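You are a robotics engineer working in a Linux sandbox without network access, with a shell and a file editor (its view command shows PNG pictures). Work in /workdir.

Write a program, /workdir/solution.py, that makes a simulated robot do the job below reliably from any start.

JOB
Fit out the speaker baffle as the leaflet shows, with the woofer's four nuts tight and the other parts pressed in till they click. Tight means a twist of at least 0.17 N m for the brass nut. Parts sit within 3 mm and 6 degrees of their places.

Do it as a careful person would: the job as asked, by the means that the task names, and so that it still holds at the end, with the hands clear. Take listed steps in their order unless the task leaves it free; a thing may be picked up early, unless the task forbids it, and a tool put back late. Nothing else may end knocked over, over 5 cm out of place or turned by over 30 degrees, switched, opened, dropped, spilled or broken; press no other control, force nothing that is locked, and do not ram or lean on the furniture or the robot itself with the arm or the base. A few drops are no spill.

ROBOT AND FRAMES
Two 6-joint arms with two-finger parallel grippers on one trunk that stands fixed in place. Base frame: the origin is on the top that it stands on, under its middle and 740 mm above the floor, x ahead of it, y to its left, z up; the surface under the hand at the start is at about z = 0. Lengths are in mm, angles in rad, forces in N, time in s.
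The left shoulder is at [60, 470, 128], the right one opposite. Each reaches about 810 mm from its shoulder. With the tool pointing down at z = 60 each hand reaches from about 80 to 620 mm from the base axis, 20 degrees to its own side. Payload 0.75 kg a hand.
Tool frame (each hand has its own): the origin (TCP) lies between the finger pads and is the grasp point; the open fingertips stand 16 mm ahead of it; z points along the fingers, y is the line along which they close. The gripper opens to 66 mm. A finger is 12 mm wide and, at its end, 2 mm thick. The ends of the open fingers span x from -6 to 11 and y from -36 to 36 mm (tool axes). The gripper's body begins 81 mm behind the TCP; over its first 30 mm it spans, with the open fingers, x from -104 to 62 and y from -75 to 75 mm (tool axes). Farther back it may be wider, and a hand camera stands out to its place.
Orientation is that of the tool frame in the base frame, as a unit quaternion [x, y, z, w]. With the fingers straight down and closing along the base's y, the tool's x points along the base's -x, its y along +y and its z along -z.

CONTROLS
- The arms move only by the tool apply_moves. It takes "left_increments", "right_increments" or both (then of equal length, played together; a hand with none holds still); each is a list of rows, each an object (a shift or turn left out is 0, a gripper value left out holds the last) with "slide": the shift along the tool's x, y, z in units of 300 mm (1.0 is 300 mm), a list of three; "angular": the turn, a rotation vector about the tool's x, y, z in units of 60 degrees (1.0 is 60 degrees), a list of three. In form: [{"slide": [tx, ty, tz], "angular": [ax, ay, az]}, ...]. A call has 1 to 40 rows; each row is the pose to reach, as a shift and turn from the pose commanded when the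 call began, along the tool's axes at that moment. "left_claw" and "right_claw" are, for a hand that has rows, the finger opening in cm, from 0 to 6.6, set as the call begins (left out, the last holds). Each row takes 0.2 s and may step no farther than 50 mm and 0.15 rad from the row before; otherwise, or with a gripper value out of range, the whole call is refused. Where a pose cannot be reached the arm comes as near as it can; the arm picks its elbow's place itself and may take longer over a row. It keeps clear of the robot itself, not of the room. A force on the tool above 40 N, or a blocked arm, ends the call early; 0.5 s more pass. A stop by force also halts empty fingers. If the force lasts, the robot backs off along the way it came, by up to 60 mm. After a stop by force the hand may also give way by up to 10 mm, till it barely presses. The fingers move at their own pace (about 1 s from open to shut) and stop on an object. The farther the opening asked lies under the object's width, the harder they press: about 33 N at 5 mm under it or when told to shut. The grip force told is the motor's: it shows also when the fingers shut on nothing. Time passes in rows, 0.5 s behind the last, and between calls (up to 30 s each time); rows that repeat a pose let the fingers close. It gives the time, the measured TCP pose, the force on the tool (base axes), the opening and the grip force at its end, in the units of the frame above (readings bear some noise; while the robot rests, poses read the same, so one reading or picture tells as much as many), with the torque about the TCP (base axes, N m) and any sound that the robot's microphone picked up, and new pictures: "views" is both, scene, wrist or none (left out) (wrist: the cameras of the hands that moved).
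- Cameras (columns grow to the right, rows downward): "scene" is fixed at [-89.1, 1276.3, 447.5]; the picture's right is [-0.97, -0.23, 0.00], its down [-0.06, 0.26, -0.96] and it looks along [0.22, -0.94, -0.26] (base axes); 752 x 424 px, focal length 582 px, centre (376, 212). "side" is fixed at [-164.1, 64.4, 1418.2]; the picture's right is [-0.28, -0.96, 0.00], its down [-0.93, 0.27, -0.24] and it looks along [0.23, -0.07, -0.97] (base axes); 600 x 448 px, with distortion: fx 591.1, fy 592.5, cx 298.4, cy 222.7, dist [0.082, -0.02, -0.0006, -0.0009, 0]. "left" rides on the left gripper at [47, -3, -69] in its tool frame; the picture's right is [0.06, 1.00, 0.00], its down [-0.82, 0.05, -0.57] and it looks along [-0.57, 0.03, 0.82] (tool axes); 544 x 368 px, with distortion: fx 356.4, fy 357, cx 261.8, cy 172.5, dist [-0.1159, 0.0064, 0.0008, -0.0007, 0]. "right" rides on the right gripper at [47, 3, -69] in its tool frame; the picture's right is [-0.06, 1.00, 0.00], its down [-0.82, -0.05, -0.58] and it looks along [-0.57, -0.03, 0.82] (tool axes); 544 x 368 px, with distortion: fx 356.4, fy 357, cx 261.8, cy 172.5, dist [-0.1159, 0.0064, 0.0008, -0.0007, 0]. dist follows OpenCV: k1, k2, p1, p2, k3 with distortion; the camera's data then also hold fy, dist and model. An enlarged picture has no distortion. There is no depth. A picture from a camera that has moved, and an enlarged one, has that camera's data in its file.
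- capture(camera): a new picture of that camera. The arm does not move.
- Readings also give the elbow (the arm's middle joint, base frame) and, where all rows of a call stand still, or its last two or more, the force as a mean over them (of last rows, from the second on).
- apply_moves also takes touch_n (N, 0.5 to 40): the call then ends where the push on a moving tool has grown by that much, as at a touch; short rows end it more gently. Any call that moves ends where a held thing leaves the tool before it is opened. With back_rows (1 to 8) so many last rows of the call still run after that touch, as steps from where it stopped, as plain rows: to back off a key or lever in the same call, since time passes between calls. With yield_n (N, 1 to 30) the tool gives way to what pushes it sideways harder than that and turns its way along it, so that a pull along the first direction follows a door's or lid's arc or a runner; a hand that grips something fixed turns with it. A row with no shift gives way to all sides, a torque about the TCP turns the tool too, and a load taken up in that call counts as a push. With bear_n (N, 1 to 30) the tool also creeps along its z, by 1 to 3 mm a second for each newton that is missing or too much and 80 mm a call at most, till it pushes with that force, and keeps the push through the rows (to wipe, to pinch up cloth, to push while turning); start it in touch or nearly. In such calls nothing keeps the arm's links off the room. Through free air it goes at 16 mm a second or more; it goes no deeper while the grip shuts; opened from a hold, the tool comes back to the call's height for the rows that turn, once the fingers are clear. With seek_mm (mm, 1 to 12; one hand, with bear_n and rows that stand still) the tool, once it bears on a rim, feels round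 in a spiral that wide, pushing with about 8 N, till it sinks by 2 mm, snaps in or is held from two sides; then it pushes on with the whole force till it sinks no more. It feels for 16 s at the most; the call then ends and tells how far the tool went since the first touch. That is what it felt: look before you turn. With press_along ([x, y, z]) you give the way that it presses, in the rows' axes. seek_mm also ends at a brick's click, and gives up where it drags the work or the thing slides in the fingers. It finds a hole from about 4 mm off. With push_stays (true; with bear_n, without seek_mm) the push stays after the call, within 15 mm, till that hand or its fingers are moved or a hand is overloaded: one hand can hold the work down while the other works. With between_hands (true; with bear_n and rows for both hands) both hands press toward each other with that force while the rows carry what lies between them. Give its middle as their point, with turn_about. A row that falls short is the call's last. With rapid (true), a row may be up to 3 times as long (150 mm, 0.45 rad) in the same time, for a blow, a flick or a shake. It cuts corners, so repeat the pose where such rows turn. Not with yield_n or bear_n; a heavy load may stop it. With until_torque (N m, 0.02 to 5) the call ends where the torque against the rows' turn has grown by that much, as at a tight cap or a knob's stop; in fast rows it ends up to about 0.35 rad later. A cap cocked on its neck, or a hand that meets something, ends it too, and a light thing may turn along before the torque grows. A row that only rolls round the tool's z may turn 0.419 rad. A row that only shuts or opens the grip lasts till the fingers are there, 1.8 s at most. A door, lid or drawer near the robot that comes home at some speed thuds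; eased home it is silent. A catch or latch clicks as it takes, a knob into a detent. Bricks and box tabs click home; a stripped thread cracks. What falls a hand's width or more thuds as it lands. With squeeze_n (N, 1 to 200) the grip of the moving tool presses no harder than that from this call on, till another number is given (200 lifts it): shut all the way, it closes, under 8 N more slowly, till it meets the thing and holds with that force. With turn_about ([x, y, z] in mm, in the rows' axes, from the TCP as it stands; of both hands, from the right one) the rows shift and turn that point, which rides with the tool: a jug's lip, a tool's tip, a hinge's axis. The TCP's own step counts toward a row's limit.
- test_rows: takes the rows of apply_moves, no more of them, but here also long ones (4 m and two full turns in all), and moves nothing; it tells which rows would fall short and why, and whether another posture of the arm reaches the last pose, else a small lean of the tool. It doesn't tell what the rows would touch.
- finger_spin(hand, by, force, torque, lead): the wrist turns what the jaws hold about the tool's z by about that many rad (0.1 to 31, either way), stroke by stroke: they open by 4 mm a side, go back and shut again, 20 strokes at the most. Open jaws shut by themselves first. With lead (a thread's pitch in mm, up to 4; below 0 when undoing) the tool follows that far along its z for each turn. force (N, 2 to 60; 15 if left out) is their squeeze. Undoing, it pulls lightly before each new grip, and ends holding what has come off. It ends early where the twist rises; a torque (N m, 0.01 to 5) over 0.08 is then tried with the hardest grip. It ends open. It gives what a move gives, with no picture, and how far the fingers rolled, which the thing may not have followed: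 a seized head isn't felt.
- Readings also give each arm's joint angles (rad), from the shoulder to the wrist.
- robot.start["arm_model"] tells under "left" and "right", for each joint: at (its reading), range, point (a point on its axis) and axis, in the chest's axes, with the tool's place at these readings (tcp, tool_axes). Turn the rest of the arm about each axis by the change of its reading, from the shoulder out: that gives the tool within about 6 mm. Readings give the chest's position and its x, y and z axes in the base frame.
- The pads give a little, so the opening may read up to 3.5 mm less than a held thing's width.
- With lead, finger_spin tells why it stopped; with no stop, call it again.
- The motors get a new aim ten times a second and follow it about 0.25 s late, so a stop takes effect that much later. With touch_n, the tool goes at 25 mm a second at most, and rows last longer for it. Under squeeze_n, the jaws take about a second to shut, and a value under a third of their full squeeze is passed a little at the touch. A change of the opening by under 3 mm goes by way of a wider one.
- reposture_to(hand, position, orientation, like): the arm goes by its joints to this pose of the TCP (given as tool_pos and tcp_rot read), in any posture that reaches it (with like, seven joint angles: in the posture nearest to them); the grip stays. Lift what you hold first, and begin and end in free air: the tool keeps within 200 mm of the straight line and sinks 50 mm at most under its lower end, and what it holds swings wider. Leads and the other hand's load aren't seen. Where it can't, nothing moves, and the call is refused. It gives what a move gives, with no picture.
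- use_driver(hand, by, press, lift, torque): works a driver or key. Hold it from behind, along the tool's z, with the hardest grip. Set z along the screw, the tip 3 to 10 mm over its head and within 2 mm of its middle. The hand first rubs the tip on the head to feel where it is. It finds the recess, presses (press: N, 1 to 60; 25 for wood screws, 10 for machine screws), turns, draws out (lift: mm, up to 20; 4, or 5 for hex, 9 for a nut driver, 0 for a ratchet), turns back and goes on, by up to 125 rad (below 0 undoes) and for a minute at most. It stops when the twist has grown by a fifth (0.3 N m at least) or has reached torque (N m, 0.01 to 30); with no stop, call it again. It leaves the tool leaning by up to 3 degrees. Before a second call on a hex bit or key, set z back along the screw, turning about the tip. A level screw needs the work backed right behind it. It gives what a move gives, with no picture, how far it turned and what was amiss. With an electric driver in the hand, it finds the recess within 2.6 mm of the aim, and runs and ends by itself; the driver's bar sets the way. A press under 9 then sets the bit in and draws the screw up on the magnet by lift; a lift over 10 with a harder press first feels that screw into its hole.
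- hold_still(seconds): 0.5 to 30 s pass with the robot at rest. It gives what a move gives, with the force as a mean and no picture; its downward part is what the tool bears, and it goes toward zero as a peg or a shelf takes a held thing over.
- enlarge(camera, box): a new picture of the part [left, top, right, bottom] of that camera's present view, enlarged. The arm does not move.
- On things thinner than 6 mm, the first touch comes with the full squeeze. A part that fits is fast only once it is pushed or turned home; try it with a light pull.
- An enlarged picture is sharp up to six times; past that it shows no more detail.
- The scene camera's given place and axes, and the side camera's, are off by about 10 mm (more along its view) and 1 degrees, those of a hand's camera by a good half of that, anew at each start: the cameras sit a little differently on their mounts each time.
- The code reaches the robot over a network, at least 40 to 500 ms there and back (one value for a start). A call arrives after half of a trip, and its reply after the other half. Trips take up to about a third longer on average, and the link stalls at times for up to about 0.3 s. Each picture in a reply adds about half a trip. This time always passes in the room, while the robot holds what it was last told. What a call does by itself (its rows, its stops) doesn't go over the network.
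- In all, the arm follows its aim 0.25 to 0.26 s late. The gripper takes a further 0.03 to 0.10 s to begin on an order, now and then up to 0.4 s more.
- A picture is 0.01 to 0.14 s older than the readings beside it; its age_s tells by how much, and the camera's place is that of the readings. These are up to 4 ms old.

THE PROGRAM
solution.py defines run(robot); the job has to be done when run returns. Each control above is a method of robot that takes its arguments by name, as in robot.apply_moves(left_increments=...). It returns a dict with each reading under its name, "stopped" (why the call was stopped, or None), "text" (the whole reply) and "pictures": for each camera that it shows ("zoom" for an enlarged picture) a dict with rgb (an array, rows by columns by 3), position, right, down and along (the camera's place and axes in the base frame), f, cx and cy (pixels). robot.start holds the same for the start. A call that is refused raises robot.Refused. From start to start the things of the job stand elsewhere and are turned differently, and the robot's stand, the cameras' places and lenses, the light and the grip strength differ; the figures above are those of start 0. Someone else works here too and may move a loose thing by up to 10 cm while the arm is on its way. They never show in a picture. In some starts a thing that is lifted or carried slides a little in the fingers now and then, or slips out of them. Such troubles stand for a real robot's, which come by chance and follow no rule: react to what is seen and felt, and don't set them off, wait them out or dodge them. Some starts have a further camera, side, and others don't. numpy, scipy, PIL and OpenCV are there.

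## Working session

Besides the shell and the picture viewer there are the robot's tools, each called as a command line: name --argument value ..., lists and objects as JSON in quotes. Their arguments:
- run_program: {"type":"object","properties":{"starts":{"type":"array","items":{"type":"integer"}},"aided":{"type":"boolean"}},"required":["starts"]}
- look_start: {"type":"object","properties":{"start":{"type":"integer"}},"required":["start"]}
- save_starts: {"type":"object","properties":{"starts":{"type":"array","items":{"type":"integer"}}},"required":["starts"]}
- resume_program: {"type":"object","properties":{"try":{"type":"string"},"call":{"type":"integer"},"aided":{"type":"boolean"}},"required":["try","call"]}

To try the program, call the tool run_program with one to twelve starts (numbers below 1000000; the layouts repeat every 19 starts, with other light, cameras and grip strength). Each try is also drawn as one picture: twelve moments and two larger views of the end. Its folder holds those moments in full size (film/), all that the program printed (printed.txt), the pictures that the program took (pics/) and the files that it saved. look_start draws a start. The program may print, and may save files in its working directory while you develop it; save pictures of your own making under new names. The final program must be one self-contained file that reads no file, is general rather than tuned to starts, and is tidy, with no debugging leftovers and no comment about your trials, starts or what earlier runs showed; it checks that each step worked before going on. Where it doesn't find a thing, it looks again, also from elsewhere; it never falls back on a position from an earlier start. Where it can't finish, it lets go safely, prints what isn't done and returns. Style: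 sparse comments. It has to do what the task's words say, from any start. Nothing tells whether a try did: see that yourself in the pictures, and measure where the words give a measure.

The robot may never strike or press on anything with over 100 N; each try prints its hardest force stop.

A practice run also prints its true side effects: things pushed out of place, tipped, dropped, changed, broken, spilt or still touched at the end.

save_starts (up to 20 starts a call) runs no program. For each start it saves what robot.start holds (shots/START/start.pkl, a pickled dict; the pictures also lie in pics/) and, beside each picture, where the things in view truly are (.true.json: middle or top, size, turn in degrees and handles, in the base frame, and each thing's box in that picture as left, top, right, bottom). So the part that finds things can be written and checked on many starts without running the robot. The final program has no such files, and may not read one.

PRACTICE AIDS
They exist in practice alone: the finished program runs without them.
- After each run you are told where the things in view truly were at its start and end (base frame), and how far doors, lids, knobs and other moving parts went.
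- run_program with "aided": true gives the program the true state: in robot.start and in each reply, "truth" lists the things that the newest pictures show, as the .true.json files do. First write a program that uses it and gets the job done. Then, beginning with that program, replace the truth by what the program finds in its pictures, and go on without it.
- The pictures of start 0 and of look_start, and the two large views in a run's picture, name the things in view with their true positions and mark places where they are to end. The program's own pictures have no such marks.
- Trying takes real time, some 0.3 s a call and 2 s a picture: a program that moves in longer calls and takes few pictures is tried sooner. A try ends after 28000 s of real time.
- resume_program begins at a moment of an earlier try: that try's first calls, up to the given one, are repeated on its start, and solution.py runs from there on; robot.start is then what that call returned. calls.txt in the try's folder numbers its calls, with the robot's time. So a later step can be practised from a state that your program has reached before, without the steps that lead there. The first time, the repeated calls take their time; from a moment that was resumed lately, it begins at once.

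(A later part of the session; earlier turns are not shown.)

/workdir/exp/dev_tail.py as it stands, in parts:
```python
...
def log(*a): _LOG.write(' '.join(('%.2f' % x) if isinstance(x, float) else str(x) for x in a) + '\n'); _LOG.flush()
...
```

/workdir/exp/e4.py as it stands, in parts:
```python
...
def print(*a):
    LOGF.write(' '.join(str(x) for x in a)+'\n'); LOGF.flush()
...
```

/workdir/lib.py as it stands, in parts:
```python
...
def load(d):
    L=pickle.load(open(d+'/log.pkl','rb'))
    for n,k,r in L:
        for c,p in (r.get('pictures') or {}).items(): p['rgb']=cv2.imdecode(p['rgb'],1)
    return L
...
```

run_program --starts '[0,1,2,5,7,9,10,11,14,15,16,18]' --aided true

```text
start 0: the program ran to its end; ended at 39 s after 18 calls; force stops 0; side effects: none; picture: runs/010_start0/film.png
truly, at the start (base frame, mm): speaker baffle middle [315.0, 80.0, 29.0], turned -90.0 degrees; woofer middle [375.0, 345.0, 38.0], turned -86.0 degrees; brass nut middle [196.0, 457.0, 10.0], turned -167.0 degrees; brass nut middle [141.0, 351.0, 9.0], turned 54.0 degrees; brass nut middle [258.0, 485.0, 9.0], turned -165.0 degrees; brass nut middle [260.0, 382.0, 18.0], turned -78.0 degrees; tweeter middle [121.0, -329.0, 16.0], turned -14.0 degrees; port tube middle [314.0, -362.0, 33.0], turned -6.0 degrees; crossover board middle [342.0, -140.0, 22.0], turned -90.0 degrees; large coil middle [342.0, -210.0, 20.0], turned -90.0 degrees; small coil middle [250.0, -274.0, 18.0], turned -165.0 degrees; large capacitor middle [357.0, -285.0, 26.0], turned 50.0 degrees; small capacitor middle [439.0, -3.0, 22.0], turned 18.0 degrees; resistor middle [136.0, -248.0, 8.0], turned 1.0 degrees; speaker board middle [330.0, 80.0, 5.0], turned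 -90.0 degrees; speaker leaflet middle [580.0, 50.0, 133.0], turned -93.0 degrees
truly, at the end (base frame, mm): speaker baffle middle [315.0, 80.0, 29.0], turned -90.0 degrees; woofer middle [375.0, 345.0, 38.0], turned -86.0 degrees; brass nut middle [196.0, 457.0, 10.0], turned -167.0 degrees; brass nut middle [141.0, 351.0, 9.0], turned 54.0 degrees; brass nut middle [258.0, 485.0, 9.0], turned -165.0 degrees; brass nut middle [260.0, 382.0, 18.0], turned -78.0 degrees; tweeter middle [121.0, -329.0, 16.0], turned -14.0 degrees; port tube middle [314.0, -362.0, 33.0], turned -6.0 degrees; crossover board middle [342.0, -140.0, 22.0], turned -90.0 degrees; large coil middle [342.0, -210.0, 20.0], turned -90.0 degrees; small coil middle [250.0, -274.0, 18.0], turned -165.0 degrees; large capacitor middle [357.0, -285.0, 26.0], turned 50.0 degrees; small capacitor middle [439.0, -3.0, 22.0], turned 18.0 degrees; resistor middle [136.0, -248.0, 8.0], turned 1.0 degrees; blue t-shirt middle [545.0, -414.0, 60.0]; laundry tub middle [535.0, -413.0, 40.0], turned -90.0 degrees

start 1: the program ran to its end; ended at 285 s after 126 calls; force stops 0; side effects: none; picture: runs/010_start1/film.png
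truly, at the start (base frame, mm): speaker baffle middle [315.0, 30.0, 29.0], turned -90.0 degrees; woofer middle [375.0, 295.0, 38.0], turned -86.0 degrees; brass nut middle [477.0, 150.0, 11.0], turned -87.0 degrees; brass nut middle [196.0, 389.0, 10.0], turned -9.0 degrees; brass nut middle [316.0, 465.0, 9.0], turned -83.0 degrees; brass nut middle [288.0, 390.0, 18.0], turned -157.0 degrees; tweeter middle [413.0, -265.0, 25.0], turned -90.0 degrees; port tube middle [393.0, -338.0, 42.0], turned -83.0 degrees; crossover board middle [342.0, -190.0, 22.0], turned -90.0 degrees; large coil middle [342.0, -260.0, 20.0], turned -90.0 degrees; small coil middle [273.0, -368.0, 9.0], turned -169.0 degrees; large capacitor middle [237.0, -440.0, 17.0], turned 165.0 degrees; small capacitor middle [166.0, -366.0, 13.0], turned -60.0 degrees; resistor middle [182.0, -324.0, 6.0], turned -66.0 degrees; speaker board middle [330.0, 30.0, 5.0], turned -90.0 degrees; speaker leaflet middle [599.0, 50.0, 133.0], turned -92.0 degrees
truly, at the end (base frame, mm): speaker baffle middle [315.0, 30.0, 29.0], turned -90.0 degrees; woofer middle [375.0, 295.0, 38.0], turned -86.0 degrees; brass nut middle [477.0, 150.0, 11.0], turned -87.0 degrees; brass nut middle [196.0, 389.0, 10.0], turned -9.0 degrees; brass nut middle [316.0, 465.0, 9.0], turned -83.0 degrees; brass nut middle [288.0, 390.0, 18.0], turned -157.0 degrees; tweeter middle [413.0, -265.0, 25.0], turned -90.0 degrees; port tube middle [393.0, -338.0, 42.0], turned -83.0 degrees; crossover board middle [342.0, -190.0, 22.0], turned -90.0 degrees; large coil middle [342.0, -260.0, 20.0], turned -90.0 degrees; small coil middle [273.0, -368.0, 9.0], turned -169.0 degrees; large capacitor middle [237.0, -440.0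, 17.0], turned 165.0 degrees; small capacitor middle [166.0, -366.0, 13.0], turned -60.0 degrees; resistor middle [182.0, -324.0, 6.0], turned -66.0 degrees; red t-shirt middle [538.0, 518.0, 50.0]; blue t-shirt middle [545.0, -464.0, 60.0]

start 2: the program ran to its end; ended at 253 s after 127 calls; force stops 0; side effects: none; picture: runs/010_start2/film.png
truly, at the start (base frame, mm): speaker baffle middle [265.0, 30.0, 29.0], turned -90.0 degrees; woofer middle [325.0, 295.0, 38.0], turned -86.0 degrees; brass nut middle [128.0, 54.0, 9.0], turned 87.0 degrees; brass nut middle [268.0, 431.0, 9.0], turned -26.0 degrees; brass nut middle [83.0, 348.0, 9.0], turned 20.0 degrees; brass nut middle [230.0, 386.0, 18.0], turned -118.0 degrees; tweeter middle [363.0, -265.0, 25.0], turned -90.0 degrees; port tube middle [315.0, -325.0, 42.0], turned -90.0 degrees; crossover board middle [292.0, -190.0, 22.0], turned -90.0 degrees; large coil middle [238.0, -364.0, 16.0], turned 42.0 degrees; small coil middle [253.0, -257.0, 18.0], turned -128.0 degrees; large capacitor middle [435.0, -135.0, 11.0], turned 91.0 degrees; small capacitor middle [10.0, -306.0, 13.0], turned 118.0 degrees; resistor middle [163.0, -369.0, 6.0], turned -152.0 degrees; speaker board middle [280.0, 30.0, 5.0], turned -90.0 degrees; speaker leaflet middle [556.0, -5.0, 133.0], turned -90.0 degrees
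truly, at the end (base frame, mm): speaker baffle middle [265.0, 30.0, 29.0], turned -90.0 degrees; woofer middle [325.0, 295.0, 38.0], turned -86.0 degrees; brass nut middle [128.0, 54.0, 9.0], turned 87.0 degrees; brass nut middle [268.0, 431.0, 9.0], turned -26.0 degrees; brass nut middle [83.0, 348.0, 9.0], turned 20.0 degrees; brass nut middle [230.0, 386.0, 18.0], turned -118.0 degrees; tweeter middle [363.0, -265.0, 25.0], turned -90.0 degrees; port tube middle [315.0, -325.0, 42.0], turned -90.0 degrees; crossover board middle [292.0, -190.0, 22.0], turned -90.0 degrees; large coil middle [238.0, -364.0, 16.0], turned 42.0 degrees; small coil middle [253.0, -257.0, 18.0], turned -128.0 degrees; large capacitor middle [435.0, -135.0, 11.0], turned 91.0 degrees; small capacitor middle [10.0, -306.0, 13.0], turned 118.0 degrees; resistor middle [163.0, -369.0, 6.0], turned -152.0 degrees; red t-shirt middle [488.0, 518.0, 50.0]; blue t-shirt middle [495.0, -464.0, 60.0]

start 5: the program ran to its end; ended at 234 s after 126 calls; force stops 0; side effects: none; picture: runs/010_start5/film.png
truly, at the start (base frame, mm): speaker baffle middle [315.0, 80.0, 29.0], turned -90.0 degrees; woofer middle [375.0, 345.0, 38.0], turned -86.0 degrees; brass nut middle [469.0, 70.0, 9.0], turned 68.0 degrees; brass nut middle [213.0, 373.0, 18.0], turned 145.0 degrees; brass nut middle [220.0, 521.0, 9.0], turned 46.0 degrees; brass nut middle [225.0, 477.0, 9.0], turned 4.0 degrees; tweeter middle [413.0, -215.0, 25.0], turned -90.0 degrees; port tube middle [118.0, -317.0, 19.0], turned -83.0 degrees; crossover board middle [342.0, -140.0, 22.0], turned -90.0 degrees; large coil middle [305.0, -207.0, 20.0], turned 167.0 degrees; small coil middle [252.0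, -269.0, 18.0], turned 70.0 degrees; large capacitor middle [259.0, -321.0, 17.0], turned 151.0 degrees; small capacitor middle [258.0, -362.0, 13.0], turned -154.0 degrees; resistor middle [227.0, -203.0, 17.0], turned -87.0 degrees; speaker board middle [330.0, 80.0, 5.0], turned -90.0 degrees; speaker leaflet middle [595.0, 80.0, 133.0], turned -90.0 degrees
truly, at the end (base frame, mm): speaker baffle middle [315.0, 80.0, 29.0], turned -90.0 degrees; woofer middle [375.0, 345.0, 38.0], turned -86.0 degrees; brass nut middle [469.0, 70.0, 9.0], turned 68.0 degrees; brass nut middle [213.0, 373.0, 18.0], turned 145.0 degrees; brass nut middle [220.0, 521.0, 9.0], turned 46.0 degrees; brass nut middle [225.0, 477.0, 9.0], turned 4.0 degrees; tweeter middle [413.0, -215.0, 25.0], turned -90.0 degrees; port tube middle [118.0, -317.0, 19.0], turned -83.0 degrees; crossover board middle [342.0, -140.0, 22.0], turned -90.0 degrees; large coil middle [305.0, -207.0, 20.0], turned 167.0 degrees; small coil middle [252.0, -269.0, 18.0], turned 70.0 degrees; large capacitor middle [259.0, -321.0, 17.0], turned 151.0 degrees; small capacitor middle [258.0, -362.0, 13.0], turned -154.0 degrees; resistor middle [227.0, -203.0, 17.0], turned -87.0 degrees; blue t-shirt middle [545.0, -414.0, 60.0]; red t-shirt middle [538.0, 568.0, 50.0]

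start 7: the program ran to its end; ended at 225 s after 122 calls; force stops 0; side effects: none; picture: runs/010_start7/film.png
truly, at the start (base frame, mm): speaker baffle middle [315.0, -20.0, 29.0], turned -90.0 degrees; woofer middle [375.0, 245.0, 38.0], turned -86.0 degrees; brass nut middle [467.0, 30.0, 9.0], turned 39.0 degrees; brass nut middle [172.0, 261.0, 9.0], turned -127.0 degrees; brass nut middle [146.0, 317.0, 9.0], turned -111.0 degrees; brass nut middle [313.0, 389.0, 9.0], turned -134.0 degrees; tweeter middle [413.0, -315.0, 25.0], turned -90.0 degrees; port tube middle [223.0, -478.0, 18.0], turned -172.0 degrees; crossover board middle [342.0, -240.0, 22.0], turned -90.0 degrees; large coil middle [338.0, -351.0, 20.0], turned -123.0 degrees; small coil middle [286.0, -414.0, 13.0], turned -167.0 degrees; large capacitor middle [399.0, -383.0, 26.0], turned 17.0 degrees; small capacitor middle [213.0, -355.0, 22.0], turned 162.0 degrees; resistor middle [165.0, -126.0, 8.0], turned -161.0 degrees; speaker board middle [330.0, -20.0, 5.0], turned -90.0 degrees; blue t-shirt middle [545.0, -514.0, 60.0]
truly, at the end (base frame, mm): speaker baffle middle [315.0, -20.0, 29.0], turned -90.0 degrees; woofer middle [375.0, 245.0, 38.0], turned -86.0 degrees; brass nut middle [467.0, 30.0, 9.0], turned 39.0 degrees; brass nut middle [172.0, 261.0, 9.0], turned -127.0 degrees; brass nut middle [146.0, 317.0, 9.0], turned -111.0 degrees; brass nut middle [313.0, 389.0, 9.0], turned -134.0 degrees; tweeter middle [413.0, -315.0, 25.0], turned -90.0 degrees; port tube middle [223.0, -478.0, 18.0], turned -172.0 degrees; crossover board middle [342.0, -240.0, 22.0], turned -90.0 degrees; large coil middle [338.0, -351.0, 20.0], turned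 -123.0 degrees; small coil middle [286.0, -414.0, 13.0], turned -167.0 degrees; large capacitor middle [399.0, -383.0, 26.0], turned 17.0 degrees; small capacitor middle [213.0, -355.0, 22.0], turned 162.0 degrees; resistor middle [165.0, -126.0, 8.0], turned -161.0 degrees; red t-shirt middle [538.0, 468.0, 50.0]; blue t-shirt middle [545.0, -514.0, 60.0]

start 9: the program ran to its end; ended at 242 s after 124 calls; force stops 0; side effects: none; picture: runs/010_start9/film.png
truly, at the start (base frame, mm): speaker baffle middle [385.0, -238.0, 29.0], turned -91.0 degrees; woofer middle [375.0, 45.0, 38.0], turned -86.0 degrees; brass nut middle [276.0, 71.0, 18.0], turned 119.0 degrees; brass nut middle [176.0, 187.0, 9.0], turned 65.0 degrees; brass nut middle [163.0, 93.0, 9.0], turned 136.0 degrees; brass nut middle [221.0, 109.0, 18.0], turned -120.0 degrees; tweeter middle [413.0, -515.0, 25.0], turned -90.0 degrees; port tube middle [350.0, -591.0, 42.0], turned 172.0 degrees; crossover board middle [342.0, -440.0, 22.0], turned -90.0 degrees; large coil middle [342.0, -510.0, 20.0], turned -90.0 degrees; small coil middle [107.0, -613.0, 9.0], turned -132.0 degrees; large capacitor middle [241.0, -642.0, 17.0], turned 7.0 degrees; small capacitor middle [294.0, -519.0, 22.0], turned 47.0 degrees; resistor middle [294.0, -588.0, 17.0], turned -40.0 degrees; red t-shirt middle [538.0, 268.0, 50.0]; laundry tub middle [535.0, 273.0, 40.0], turned -90.0 degrees
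truly, at the end (base frame, mm): speaker baffle middle [385.0, -238.0, 29.0], turned -91.0 degrees; woofer middle [375.0, 45.0, 38.0], turned -86.0 degrees; brass nut middle [276.0, 71.0, 18.0], turned 119.0 degrees; brass nut middle [176.0, 187.0, 9.0], turned 65.0 degrees; brass nut middle [163.0, 93.0, 9.0], turned 136.0 degrees; brass nut middle [221.0, 109.0, 18.0], turned -120.0 degrees; tweeter middle [413.0, -515.0, 25.0], turned -90.0 degrees; port tube middle [350.0, -591.0, 42.0], turned 172.0 degrees; crossover board middle [342.0, -440.0, 22.0], turned -90.0 degrees; large coil middle [342.0, -510.0, 20.0], turned -90.0 degrees; small coil middle [107.0, -613.0, 9.0], turned -132.0 degrees; large capacitor middle [241.0, -642.0, 17.0], turned 7.0 degrees; small capacitor middle [294.0, -519.0, 22.0], turned 47.0 degrees; resistor middle [294.0, -588.0, 17.0], turned -40.0 degrees; speaker board middle [330.0, -220.0, 5.0], turned -90.0 degrees; red t-shirt middle [538.0, 268.0, 50.0]

start 10: the program ran to its end; ended at 298 s after 142 calls; force stops 0; side effects: none; picture: runs/010_start10/film.png
truly, at the start (base frame, mm): speaker baffle middle [315.0, -220.0, 29.0], turned -90.0 degrees; woofer middle [375.0, 45.0, 38.0], turned -86.0 degrees; brass nut middle [94.0, 135.0, 9.0], turned -93.0 degrees; brass nut middle [302.0, 211.0, 9.0], turned 164.0 degrees; brass nut middle [206.0, 70.0, 18.0], turned -179.0 degrees; brass nut middle [225.0, 175.0, 9.0], turned 173.0 degrees; tweeter middle [413.0, -515.0, 25.0], turned -90.0 degrees; port tube middle [365.0, -575.0, 42.0], turned -90.0 degrees; crossover board middle [369.0, -430.0, 22.0], turned 86.0 degrees; large coil middle [342.0, -510.0, 20.0], turned -90.0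 degrees; small coil middle [93.0, -579.0, 9.0], turned -117.0 degrees; large capacitor middle [241.0, -581.0, 26.0], turned -70.0 degrees; small capacitor middle [218.0, -647.0, 13.0], turned -109.0 degrees; resistor middle [288.0, -626.0, 8.0], turned 71.0 degrees; red t-shirt middle [538.0, 268.0, 50.0]; laundry tub middle [535.0, 273.0, 40.0], turned -90.0 degrees
truly, at the end (base frame, mm): speaker baffle middle [315.0, -220.0, 29.0], turned -90.0 degrees; woofer middle [375.0, 45.0, 38.0], turned -86.0 degrees; brass nut middle [94.0, 135.0, 9.0], turned -93.0 degrees; brass nut middle [302.0, 211.0, 9.0], turned 164.0 degrees; brass nut middle [206.0, 70.0, 18.0], turned -179.0 degrees; brass nut middle [225.0, 175.0, 9.0], turned 173.0 degrees; tweeter middle [413.0, -515.0, 25.0], turned -90.0 degrees; port tube middle [365.0, -575.0, 42.0], turned -90.0 degrees; crossover board middle [369.0, -430.0, 22.0], turned 86.0 degrees; large coil middle [342.0, -510.0, 20.0], turned -90.0 degrees; small coil middle [93.0, -579.0, 9.0], turned -117.0 degrees; large capacitor middle [241.0, -581.0, 26.0], turned -70.0 degrees; small capacitor middle [218.0, -647.0, 13.0], turned -109.0 degrees; resistor middle [288.0, -626.0, 8.0], turned 71.0 degrees; speaker board middle [330.0, -220.0, 5.0], turned -90.0 degrees; red t-shirt middle [538.0, 268.0, 50.0]

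start 11: the program ran to its end; ended at 265 s after 132 calls; force stops 0; side effects: none; picture: runs/010_start11/film.png
truly, at the start (base frame, mm): speaker baffle middle [315.0, 80.0, 29.0], turned -90.0 degrees; woofer middle [375.0, 345.0, 38.0], turned -86.0 degrees; brass nut middle [210.0, 453.0, 18.0], turned 91.0 degrees; brass nut middle [290.0, 502.0, 9.0], turned -27.0 degrees; brass nut middle [168.0, 361.0, 9.0], turned -92.0 degrees; brass nut middle [267.0, 315.0, 18.0], turned 13.0 degrees; tweeter middle [224.0, -382.0, 16.0], turned -52.0 degrees; port tube middle [387.0, -271.0, 42.0], turned 19.0 degrees; crossover board middle [342.0, -140.0, 22.0], turned -90.0 degrees; large coil middle [342.0, -210.0, 20.0], turned -90.0 degrees; small coil middle [249.0, -284.0, 18.0], turned 85.0 degrees; large capacitor middle [467.0, -16.0, 17.0], turned 134.0 degrees; small capacitor middle [183.0, -275.0, 8.0], turned 77.0 degrees; resistor middle [306.0, -370.0, 8.0], turned -65.0 degrees; speaker board middle [330.0, 80.0, 5.0], turned -90.0 degrees; speaker leaflet middle [611.0, 117.0, 133.0], turned -91.0 degrees
truly, at the end (base frame, mm): speaker baffle middle [315.0, 80.0, 29.0], turned -90.0 degrees; woofer middle [375.0, 345.0, 38.0], turned -86.0 degrees; brass nut middle [210.0, 453.0, 18.0], turned 91.0 degrees; brass nut middle [290.0, 502.0, 9.0], turned -27.0 degrees; brass nut middle [168.0, 361.0, 9.0], turned -92.0 degrees; brass nut middle [267.0, 315.0, 18.0], turned 13.0 degrees; tweeter middle [224.0, -382.0, 16.0], turned -52.0 degrees; port tube middle [387.0, -271.0, 42.0], turned 19.0 degrees; crossover board middle [342.0, -140.0, 22.0], turned -90.0 degrees; large coil middle [342.0, -210.0, 20.0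], turned -90.0 degrees; small coil middle [249.0, -284.0, 18.0], turned 85.0 degrees; large capacitor middle [467.0, -16.0, 17.0], turned 134.0 degrees; small capacitor middle [183.0, -275.0, 8.0], turned 77.0 degrees; resistor middle [306.0, -370.0, 8.0], turned -65.0 degrees; blue t-shirt middle [545.0, -414.0, 60.0]; laundry tub middle [535.0, -413.0, 40.0], turned -90.0 degrees

start 14: the program ran to its end; ended at 232 s after 122 calls; force stops 0; side effects: none; picture: runs/010_start14/film.png
truly, at the start (base frame, mm): speaker baffle middle [315.0, -20.0, 29.0], turned -90.0 degrees; woofer middle [375.0, 245.0, 38.0], turned -86.0 degrees; brass nut middle [440.0, -12.0, 18.0], turned -16.0 degrees; brass nut middle [172.0, 348.0, 9.0], turned -122.0 degrees; brass nut middle [341.0, 342.0, 18.0], turned 60.0 degrees; brass nut middle [215.0, 380.0, 9.0], turned -3.0 degrees; tweeter middle [413.0, -315.0, 25.0], turned -90.0 degrees; port tube middle [284.0, -464.0, 33.0], turned 100.0 degrees; crossover board middle [342.0, -240.0, 22.0], turned -90.0 degrees; large coil middle [342.0, -310.0, 20.0], turned -90.0 degrees; small coil middle [156.0, -9.0, 9.0], turned -135.0 degrees; large capacitor middle [335.0, -373.0, 26.0], turned 77.0 degrees; small capacitor middle [464.0, -183.0, 13.0], turned -63.0 degrees; resistor middle [231.0, -404.0, 15.0], turned -141.0 degrees; speaker board middle [330.0, -20.0, 5.0], turned -90.0 degrees; speaker leaflet middle [598.0, -4.0, 133.0], turned -87.0 degrees
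truly, at the end (base frame, mm): speaker baffle middle [315.0, -20.0, 29.0], turned -90.0 degrees; woofer middle [375.0, 245.0, 38.0], turned -86.0 degrees; brass nut middle [440.0, -12.0, 18.0], turned -16.0 degrees; brass nut middle [172.0, 348.0, 9.0], turned -122.0 degrees; brass nut middle [341.0, 342.0, 18.0], turned 60.0 degrees; brass nut middle [215.0, 380.0, 9.0], turned -3.0 degrees; tweeter middle [413.0, -315.0, 25.0], turned -90.0 degrees; port tube middle [284.0, -464.0, 33.0], turned 100.0 degrees; crossover board middle [342.0, -240.0, 22.0], turned -90.0 degrees; large coil middle [342.0, -310.0, 20.0], turned -90.0 degrees; small coil middle [156.0, -9.0, 9.0], turned -135.0 degrees; large capacitor middle [335.0, -373.0, 26.0], turned 77.0 degrees; small capacitor middle [464.0, -183.0, 13.0], turned -63.0 degrees; resistor middle [231.0, -404.0, 15.0], turned -141.0 degrees; red t-shirt middle [538.0, 468.0, 50.0]; laundry tub middle [535.0, 473.0, 40.0], turned -90.0 degrees

start 15: the program ran to its end; ended at 244 s after 124 calls; force stops 0; side effects: none; picture: runs/010_start15/film.png
truly, at the start (base frame, mm): speaker baffle middle [315.0, -220.0, 29.0], turned -90.0 degrees; woofer middle [346.0, 86.0, 38.0], turned -2.0 degrees; brass nut middle [452.0, -65.0, 18.0], turned 116.0 degrees; brass nut middle [219.0, 92.0, 18.0], turned -170.0 degrees; brass nut middle [278.0, 249.0, 9.0], turned 98.0 degrees; brass nut middle [128.0, 115.0, 9.0], turned 157.0 degrees; tweeter middle [462.0, -331.0, 23.0], turned -12.0 degrees; port tube middle [305.0, -618.0, 33.0], turned 11.0 degrees; crossover board middle [342.0, -440.0, 22.0], turned -90.0 degrees; large coil middle [344.0, -530.0, 20.0], turned -145.0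 degrees; small coil middle [278.0, -505.0, 18.0], turned -90.0 degrees; large capacitor middle [216.0, -628.0, 17.0], turned -10.0 degrees; small capacitor middle [474.0, -417.0, 8.0], turned -84.0 degrees; resistor middle [161.0, -600.0, 8.0], turned 101.0 degrees; red t-shirt middle [538.0, 268.0, 50.0]; laundry tub middle [535.0, 273.0, 40.0], turned -90.0 degrees
truly, at the end (base frame, mm): speaker baffle middle [315.0, -220.0, 29.0], turned -90.0 degrees; woofer middle [346.0, 86.0, 38.0], turned -2.0 degrees; brass nut middle [452.0, -65.0, 18.0], turned 116.0 degrees; brass nut middle [219.0, 92.0, 18.0], turned -170.0 degrees; brass nut middle [278.0, 249.0, 9.0], turned 98.0 degrees; brass nut middle [128.0, 115.0, 9.0], turned 157.0 degrees; tweeter middle [462.0, -331.0, 23.0], turned -12.0 degrees; port tube middle [305.0, -618.0, 33.0], turned 11.0 degrees; crossover board middle [342.0, -440.0, 22.0], turned -90.0 degrees; large coil middle [344.0, -530.0, 20.0], turned -145.0 degrees; small coil middle [278.0, -505.0, 18.0], turned -90.0 degrees; large capacitor middle [216.0, -628.0, 17.0], turned -10.0 degrees; small capacitor middle [541.0, -473.0, 8.0], turned 28.0 degrees; resistor middle [161.0, -600.0, 8.0], turned 101.0 degrees; speaker board middle [330.0, -220.0, 5.0], turned -90.0 degrees; red t-shirt middle [538.0, 268.0, 50.0]

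start 16: the program ran to its end; ended at 248 s after 126 calls; force stops 0; side effects: none; picture: runs/010_start16/film.png
truly, at the start (base frame, mm): speaker baffle middle [315.0, 180.0, 29.0], turned -90.0 degrees; woofer middle [375.0, 445.0, 38.0], turned -86.0 degrees; brass nut middle [350.0, 556.0, 18.0], turned 152.0 degrees; brass nut middle [129.0, 78.0, 9.0], turned -6.0 degrees; brass nut middle [478.0, 281.0, 9.0], turned -130.0 degrees; brass nut middle [253.0, 492.0, 18.0], turned -87.0 degrees; tweeter middle [463.0, 66.0, 23.0], turned -95.0 degrees; port tube middle [126.0, -177.0, 33.0], turned -105.0 degrees; crossover board middle [342.0, -40.0, 22.0], turned -90.0 degrees; large coil middle [342.0, -110.0, 20.0], turned -90.0 degrees; small coil middle [272.0, -263.0, 9.0], turned -92.0 degrees; large capacitor middle [262.0, -225.0, 11.0], turned -177.0 degrees; small capacitor middle [289.0, -155.0, 22.0], turned 160.0 degrees; resistor middle [334.0, -166.0, 17.0], turned -154.0 degrees; speaker board middle [330.0, 180.0, 5.0], turned -90.0 degrees; speaker leaflet middle [610.0, 160.0, 133.0], turned -90.0 degrees
truly, at the end (base frame, mm): speaker baffle middle [315.0, 180.0, 29.0], turned -90.0 degrees; woofer middle [375.0, 445.0, 38.0], turned -86.0 degrees; brass nut middle [350.0, 556.0, 18.0], turned 152.0 degrees; brass nut middle [176.0, 13.0, 9.0], turned -20.0 degrees; brass nut middle [478.0, 281.0, 9.0], turned -130.0 degrees; brass nut middle [253.0, 492.0, 18.0], turned -87.0 degrees; tweeter middle [463.0, 66.0, 23.0], turned -95.0 degrees; port tube middle [126.0, -177.0, 33.0], turned -105.0 degrees; crossover board middle [342.0, -40.0, 22.0], turned -90.0 degrees; large coil middle [342.0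, -110.0, 20.0], turned -90.0 degrees; small coil middle [272.0, -263.0, 9.0], turned -92.0 degrees; large capacitor middle [262.0, -225.0, 11.0], turned -177.0 degrees; small capacitor middle [289.0, -155.0, 22.0], turned 160.0 degrees; resistor middle [334.0, -166.0, 17.0], turned -154.0 degrees; speaker board middle [330.0, 180.0, 5.0], turned -90.0 degrees; blue t-shirt middle [545.0, -314.0, 60.0]

start 18: the program ran to its end; ended at 254 s after 135 calls; force stops 0; side effects: none; picture: runs/010_start18/film.png
truly, at the start (base frame, mm): speaker baffle middle [265.0, 230.0, 29.0], turned -90.0 degrees; woofer middle [325.0, 495.0, 38.0], turned -86.0 degrees; brass nut middle [124.0, 600.0, 9.0], turned -128.0 degrees; brass nut middle [248.0, 633.0, 9.0], turned -77.0 degrees; brass nut middle [317.0, 596.0, 18.0], turned -172.0 degrees; brass nut middle [48.0, 644.0, 9.0], turned 10.0 degrees; tweeter middle [255.0, -227.0, 16.0], turned 90.0 degrees; port tube middle [173.0, -232.0, 18.0], turned -180.0 degrees; crossover board middle [292.0, 10.0, 22.0], turned -90.0 degrees; large coil middle [292.0, -60.0, 20.0], turned -90.0 degrees; small coil middle [180.0, -106.0, 18.0], turned -166.0 degrees; large capacitor middle [245.0, -118.0, 26.0], turned -90.0 degrees; small capacitor middle [383.0, 62.0, 22.0], turned 165.0 degrees; resistor middle [108.0, 275.0, 8.0], turned -71.0 degrees; blue t-shirt middle [495.0, -264.0, 60.0]; laundry tub middle [485.0, -263.0, 40.0], turned -90.0 degrees
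truly, at the end (base frame, mm): speaker baffle middle [265.0, 230.0, 29.0], turned -90.0 degrees; woofer middle [325.0, 495.0, 38.0], turned -86.0 degrees; brass nut middle [124.0, 600.0, 9.0], turned -128.0 degrees; brass nut middle [248.0, 633.0, 9.0], turned -77.0 degrees; brass nut middle [317.0, 596.0, 18.0], turned -172.0 degrees; brass nut middle [48.0, 644.0, 9.0], turned 10.0 degrees; tweeter middle [255.0, -227.0, 16.0], turned 90.0 degrees; port tube middle [173.0, -232.0, 18.0], turned -180.0 degrees; crossover board middle [292.0, 10.0, 22.0], turned -90.0 degrees; large coil middle [292.0, -60.0, 20.0], turned -90.0 degrees; small coil middle [180.0, -106.0, 18.0], turned -166.0 degrees; large capacitor middle [234.0, -68.0, 26.0], turned -108.0 degrees; small capacitor middle [383.0, 62.0, 22.0], turned 165.0 degrees; resistor middle [108.0, 275.0, 8.0], turned -71.0 degrees; speaker board middle [280.0, 230.0, 5.0], turned -90.0 degrees; blue t-shirt middle [495.0, -264.0, 60.0]
```

```bash
cd /workdir; cat runs/010_start0/out.txt; for d in runs/010_start{1,2,5,7,9,10,11,14,15,16,18}; do echo $d; sed "s/', '//g" $d/out.txt | cut -c1-150; done; python3 - <<'EOF'
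import pickle
L=pickle.load(open('/workdir/runs/010_start0/log.pkl','rb'))
for n,k,r in L[-2:]: print(n,{a:(len(b) if 'incr' in a else b) for a,b in k.items()}, r['text'][:1800])
EOF
```

```text
Traceback (most recent call last):
  File "solution.py", line 1205, in run
    scout.survey(); T = all_truth(); _VIEWS.append({'survey': len(_REC), 'errors': {a.side: a.errors for a in arms}, 'baffle': (bench.baffle.pose.R, bench.baffle.pose.p), 'board': (bench.board.pose.R, bench.board.pose.p)})
    ~~~~~~~~~~~~^^
  File "solution.py", line 1146, in survey
    own = self.hands.shoot(arm, tools + self.hands.circle(arm, baffle.pose @ vec(-10, 0, PANEL)))
  File "solution.py", line 1038, in shoot
    self.go(arm, tool, claw=OPEN)
    ~~~~~~~^^^^^^^^^^^^^^^^^^^^^^
  File "solution.py", line 1030, in go
    arm.travel(goal, level, rest=2, **args)
    ~~~~~~~~~~^^^^^^^^^^^^^^^^^^^^^^^^^^^^^
  File "solution.py", line 701, in travel
    self.follow(path + (self.route(b, goal, 22) if b.p[2] > goal.p[2] + 1 else []), **args)
    ~~~~~~~~~~~^^^^^^^^^^^^^^^^^^^^^^^^^^^^^^^^^^^^^^^^^^^^^^^^^^^^^^^^^^^^^^^^^^^^^^^^^^^^
  File "solution.py", line 657, in follow
    reply = self.play(steps[i:i + 36], rest if i + 36 >= len(steps) else 0, **args)
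  File "solution.py", line 630, in play
    reply = self.rows(rows + rows[-1:] * rest, **args)
  File "solution.py", line 620, in rows
    return self.call('apply_moves', **args)
           ~~~~~~~~~^^^^^^^^^^^^^^^^^^^^^^^
  File "solution.py", line 610, in call
    reply = getattr(self.robot, control)(**args)
  File "solution.py", line 1175, in f
    r = getattr(s._r, n)(**k); s.rec(n, k, r); return r
Refused: row 1 steps farther than a row can; nothing moved

runs/010_start1
sights ['llllllllrrrrrrr'] shots ['llllllllllllllllrrrrrrrrrrrrrr']
baffle [321.4  33.2   9. ] -89.28 [([315.0, 30.0, 29.0], -90.0)] 138.90
board [336.8  33.3   0. ] -89.23 [([330.0, 30.0, 5.0], -90.0)] 138.90
left [0.  0.4 0.8] [ 0.5  0.2 -0.5  0.5  0.3 -0.9  0.   0.1] [ 1.  -6.4 -5.4] [ 0.3 -0.2 -0. ]
right [-0.  -0.4  1.2] [ 0.2  0.3 -0.6  1.2 -3.4 -0.6  0.1  0.3] [-0.6  2.5  5.4] [-0.5 -0.7 -0. ]
end 273.50
runs/010_start2
sights ['llllllllrrrrrr'] shots ['lllllllllllllllllrrrrrrrrrrrrr']
baffle [271.9  30.5   9. ] -89.52 [([265.0, 30.0, 29.0], -90.0)] 126.70
board [286.6  30.3   0. ] -89.42 [([280.0, 30.0, 5.0], -90.0)] 126.70
left [0.1 0.6 1.7] [ 1.3  0.2 -0.5 -2.1 -0.5 -2.8  0.1  0. ] [ 2.3 -0.5 -4.3] [-0.2 -0.1 -0.2]
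right [-0.1 -0.6  0.3] [ 0.9  0.3 -0.6 -1.4 -2.5  0.8 -0.   0.1] [-0.6 -3.4  4.5] [ 0.1  0.4 -0.2]
end 247.80
runs/010_start5
sights ['lllllllrrrrrr'] shots ['llllllllllllllllrrrrrrrrrrrrrr']
baffle [321.7  82.2   9. ] -89.76 [([315.0, 80.0, 29.0], -90.0)] 116.40
board [336.4  82.    0. ] -89.69 [([330.0, 80.0, 5.0], -90.0)] 116.40
left [-0.  -0.8  0.7] [-0.8  0.4 -0.6  3.2 -0.9  0.7  0.  -0.1] [-5.5 -3.6  9.9] [-0.4  0.   0.3]
right [0.  0.8 1.2] [-0.  -0.1 -0.3  0.7 -2.7  3.1  0.1 -0.1] [  8.2   0.7 -13.8] [0.1 0.2 0.4]
end 231.60
runs/010_start7
sights ['lllllrrrrrrr'] shots ['lllllllllllllrrrrrrrrrrrrrrr']
baffle [311.6 -21.4   9. ] -90.82 [([315.0, -20.0, 29.0], -90.0)] 112.90
board [326.5 -20.9   0. ] -90.69 [([330.0, -20.0, 5.0], -90.0)] 112.90
left [-0.1 -1.2  1.7] [-2.4  0.9 -0.9  5.5 -0.4  3.6  0.1  0.2] [-2.9  1.4  2.4] [ 0.6  0.  -0. ]
right [0.1 1.2 0.6] [-0.4 -0.  -0.5 -1.1  3.   2.4  0.1  0.1] [-4.5  0.4  8.2] [ 0.5 -0.1  0.3]
end 223.70
runs/010_start9
sights ['llllllrrrrrrrrrrr'] shots ['lllllllllllrrrrrrrrrrrrrrrrrrrr']
baffle [ 377.1 -241.8    9. ] -92.28 [([385.0, -238.0, 29.0], -91.0)] 120.10
board [ 322.5 -222.9    0. ] -90.77 [([330.0, -220.0, 5.0], -90.0)] 120.10
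left [-0.1 -0.4  0. ] [-1.2 -0.  -0.9  1.1 -0.2 -2.5  0.1 -0.1] [-5.4 -3.5 10.7] [ 0.  -0.2 -0.1]
right [0.1 0.4 1.5] [-1.2 -0.  -0.   1.1  2.7  3.3  0.1 -0.2] [-7.3 -3.3  6.3] [ 0.1 -0.3 -0.1]
end 237.20
runs/010_start10
sights ['llllrrrrrrrrrrr'] shots ['lllllllllllrrrrrrrrrrrrrrrrrrr']
baffle [ 314.8 -218.4    9. ] -89.57 [([315.0, -220.0, 29.0], -90.0)] 172.20
board [ 329.7 -218.3    0. ] -89.60 [([330.0, -220.0, 5.0], -90.0)] 172.20
left [0.1 0.3 0.5] [ 1.4  0.2 -0.7 -2.2  2.7 -0.3  0.   0.1] [ 5.6  2.8 -3.3] [-0.   0.1 -0.3]
right [-0.1 -0.3  2. ] [ 0.4  0.3 -0.2 -0.2 -0.6  0.7  0.1 -0.1] [-8.6 -2.5 10. ] [-0.2 -0.   0.6]
end 293.50
runs/010_start11
sights ['llllllllrrrrrrr'] shots ['lllllllllllllllllrrrrrrrrrrrrrr']
baffle [315.6  79.3   9. ] -90.34 [([315.0, 80.0, 29.0], -90.0)] 127.50
board [330.4  79.2   0. ] -90.17 [([330.0, 80.0, 5.0], -90.0)] 127.50
left [ 0.  -0.3  0.4] [-0.1  0.1 -0.5  0.2 -0.4 -6.2  0.1  0. ] [-1.3  1.   5.6] [-0.2  0.2 -0.1]
right [-0.   0.3  2.1] [-0.1  0.1 -0.1 -0.5  0.1 -0.4  0.1  0.1] [-8.8 -6.4 10.4] [-0.3 -0.4 -0.2]
end 258.80
runs/010_start14
sights ['llllllrrrrrrrr'] shots ['lllllllllllllrrrrrrrrrrrrrrrr']
baffle [317.2 -18.9   9. ] -89.67 [([315.0, -20.0, 29.0], -90.0)] 113.90
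board [332.3 -18.5   0. ] -89.63 [([330.0, -20.0, 5.0], -90.0)] 113.90
left [ 0.1 -0.1  2.4] [ 0.3 -0.1  0.   0.1 -0.7  1.5  0.1 -0.1] [-6.1  3.9  7.1] [-0.4  0.6 -0.1]
right [-0.1  0.1  0.5] [ 0.8  0.2 -0.8 -1.3 -1.1  4.4  0.1  0.1] [-4.8 -5.2  7. ] [ 0.2 -0.4  0.3]
end 228.70
runs/010_start15
sights ['llllrrrrrrrrrrrr'] shots ['llllllllllrrrrrrrrrrrrrrrrrr']
baffle [ 311.3 -221.3    9. ] -90.22 [([315.0, -220.0, 29.0], -90.0)] 115.40
board [ 326.1 -221.9    0. ] -90.21 [([330.0, -220.0, 5.0], -90.0)] 115.40
left [-0.   0.3  0. ] [-0.  -0.6 -0.3 -1.7 -0.2 -0.3  0.1  0.1] [-7.2 -2.3  6.7] [-0.1 -0.3 -0.5]
right [ 0.  -0.3  2. ] [-0.  -0.2  0.1 -0.8  0.9  4.1  0.1  0.1] [ 0.8  1.6 -3.2] [-0.2  0.9  0.6]
end 239.10
runs/010_start16
sights ['llllllllllrrr'] shots ['lllllllllllllllllllrrrrrrrrrr']
baffle [320.7 177.4   9. ] -90.25 [([315.0, 180.0, 29.0], -90.0)] 118.40
board [335.9 177.8   0. ] -90.14 [([330.0, 180.0, 5.0], -90.0)] 118.40
left [-0.  -0.4  1.8] [ 0.1  0.1 -0.  -1.  -2.6  0.5  0.1 -0.1] [ 3.1 -3.  -3.2] [ 0.1 -0.2 -0.6]
right [0.  0.4 0.6] [ 1.1  0.2 -0.4 -3.8 -1.1 -1.9  0.1  0.1] [-3.3 -2.7  3.4] [-0.2  0.8 -0.1]
end 244.20
runs/010_start18
sights ['lllllllllrrrr'] shots ['llllllllllllllllllrrrrrrrrrr']
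baffle [266.5 231.3   9. ] -90.08 [([265.0, 230.0, 29.0], -90.0)] 144.90
board [281.4 231.1   0. ] -89.98 [([280.0, 230.0, 5.0], -90.0)] 144.90
left [ 0.  -0.8  0.3] [-1.1  0.1 -0.4  3.1 -0.4  1.4  0.1  0.1] [-0.1  5.4 -2.6] [ 0.3 -0.3  0. ]
right [-0.   0.8  0.5] [ 0.4  0.2 -0.6 -0.2 -0.6  4.3  0.1  0.1] [4.2 0.6 7.3] [-0.   0.8  0.2]
end 251.30
apply_moves {'left_increments': 5, 'left_claw': 6.6} time: 38.4
left_tool_pos: [62.4, 318.5, 236.5]
left_tcp_rot: [0.684, 0.689, 0.172, -0.168]
left_contact_force: [0.4, -1.1, 2.5]
left_mean force: [-0.2, -0.27, 1.56]
left_moment: [-0.07, -0.03, 0.01]
left_grip_width: 66.0
left_finger_force: 0.1
left_joint angles: [1.564, -0.377, 0.0, 2.0, -0.007, 2.005, 0.0]
left_elbow: [59.7, 525.0, 431.1]
right_tool_pos: [266.9, -439.5, 250.3]
right_tcp_rot: [-0.003, 0.985, 0.009, -0.174]
right_contact_force: [1.7, 0.2, 0.5]
right_mean force: [1.67, 0.3, -0.16]
right_moment: [0.01, -0.05, 0.01]
right_grip_width: 66.0
right_finger_force: 0.1
right_joint angles: [0.099, -0.272, 0.0, 1.827, 0.054, 1.932, 0.105]
right_elbow: [37.8, -473.2, 432.3]
left joints allow a turn about the tool's z of: [2.967, -2.967]
chest position: [0.1, 0.0, 128.0]
chest axes: [[1.0, 0.0, 0.0], [0.0, 1.0, 0.0], [0.0, 0.0, 1.0]]
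capture {'camera': 'left'} taken
```

```bash
cd /workdir && python3 - <<'EOF'
import pickle,glob
S=[x for d in sorted(glob.glob('runs/010_*/self.pkl')) for x in pickle.load(open(d,'rb'))]
print(len(S))
for x in S[:4]: print(x[:5],x[5][:900]); print()
EOF
```

```text
264
('left', 0.910367785499236, np.float64(0.7), np.int64(-24), np.int64(60)) left hand would fall short: row 8, 9, 10, 11, 12, 13, 14, 15, 16, 17, 18 (row 8: the arm would meet the robot's body; short by 4.0 mm and 0.0 rad; no clear posture reaches the last pose from here)

('left', 0.3904212962468545, np.float64(1.57), np.int64(-12), np.int64(60)) left hand would fall short: row 8, 9, 10, 11, 12, 13, 14, 15, 16, 17, 18 (row 8: the arm would meet the robot's body; short by 5.0 mm and 0.0 rad; no clear posture reaches the last pose from here)

('left', 0.8295651936123039, np.float64(0.7), np.int64(-12), np.int64(110)) left hand would fall short: row 15, 16, 17, 18 (row 15: the arm would meet the robot's body; short by 12.0 mm and 0.0 rad; no clear posture reaches the last pose from here)

('left', 0.21819930700570844, np.float64(-1.57), np.int64(-24), np.int64(30)) left hand would fall short: row 8, 9, 10, 11, 12, 13, 14, 15, 16, 17, 18 (row 8: the arm would meet the robot's body; short by 13.0 mm and 0.0 rad; no clear posture reaches the last pose from here)
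```

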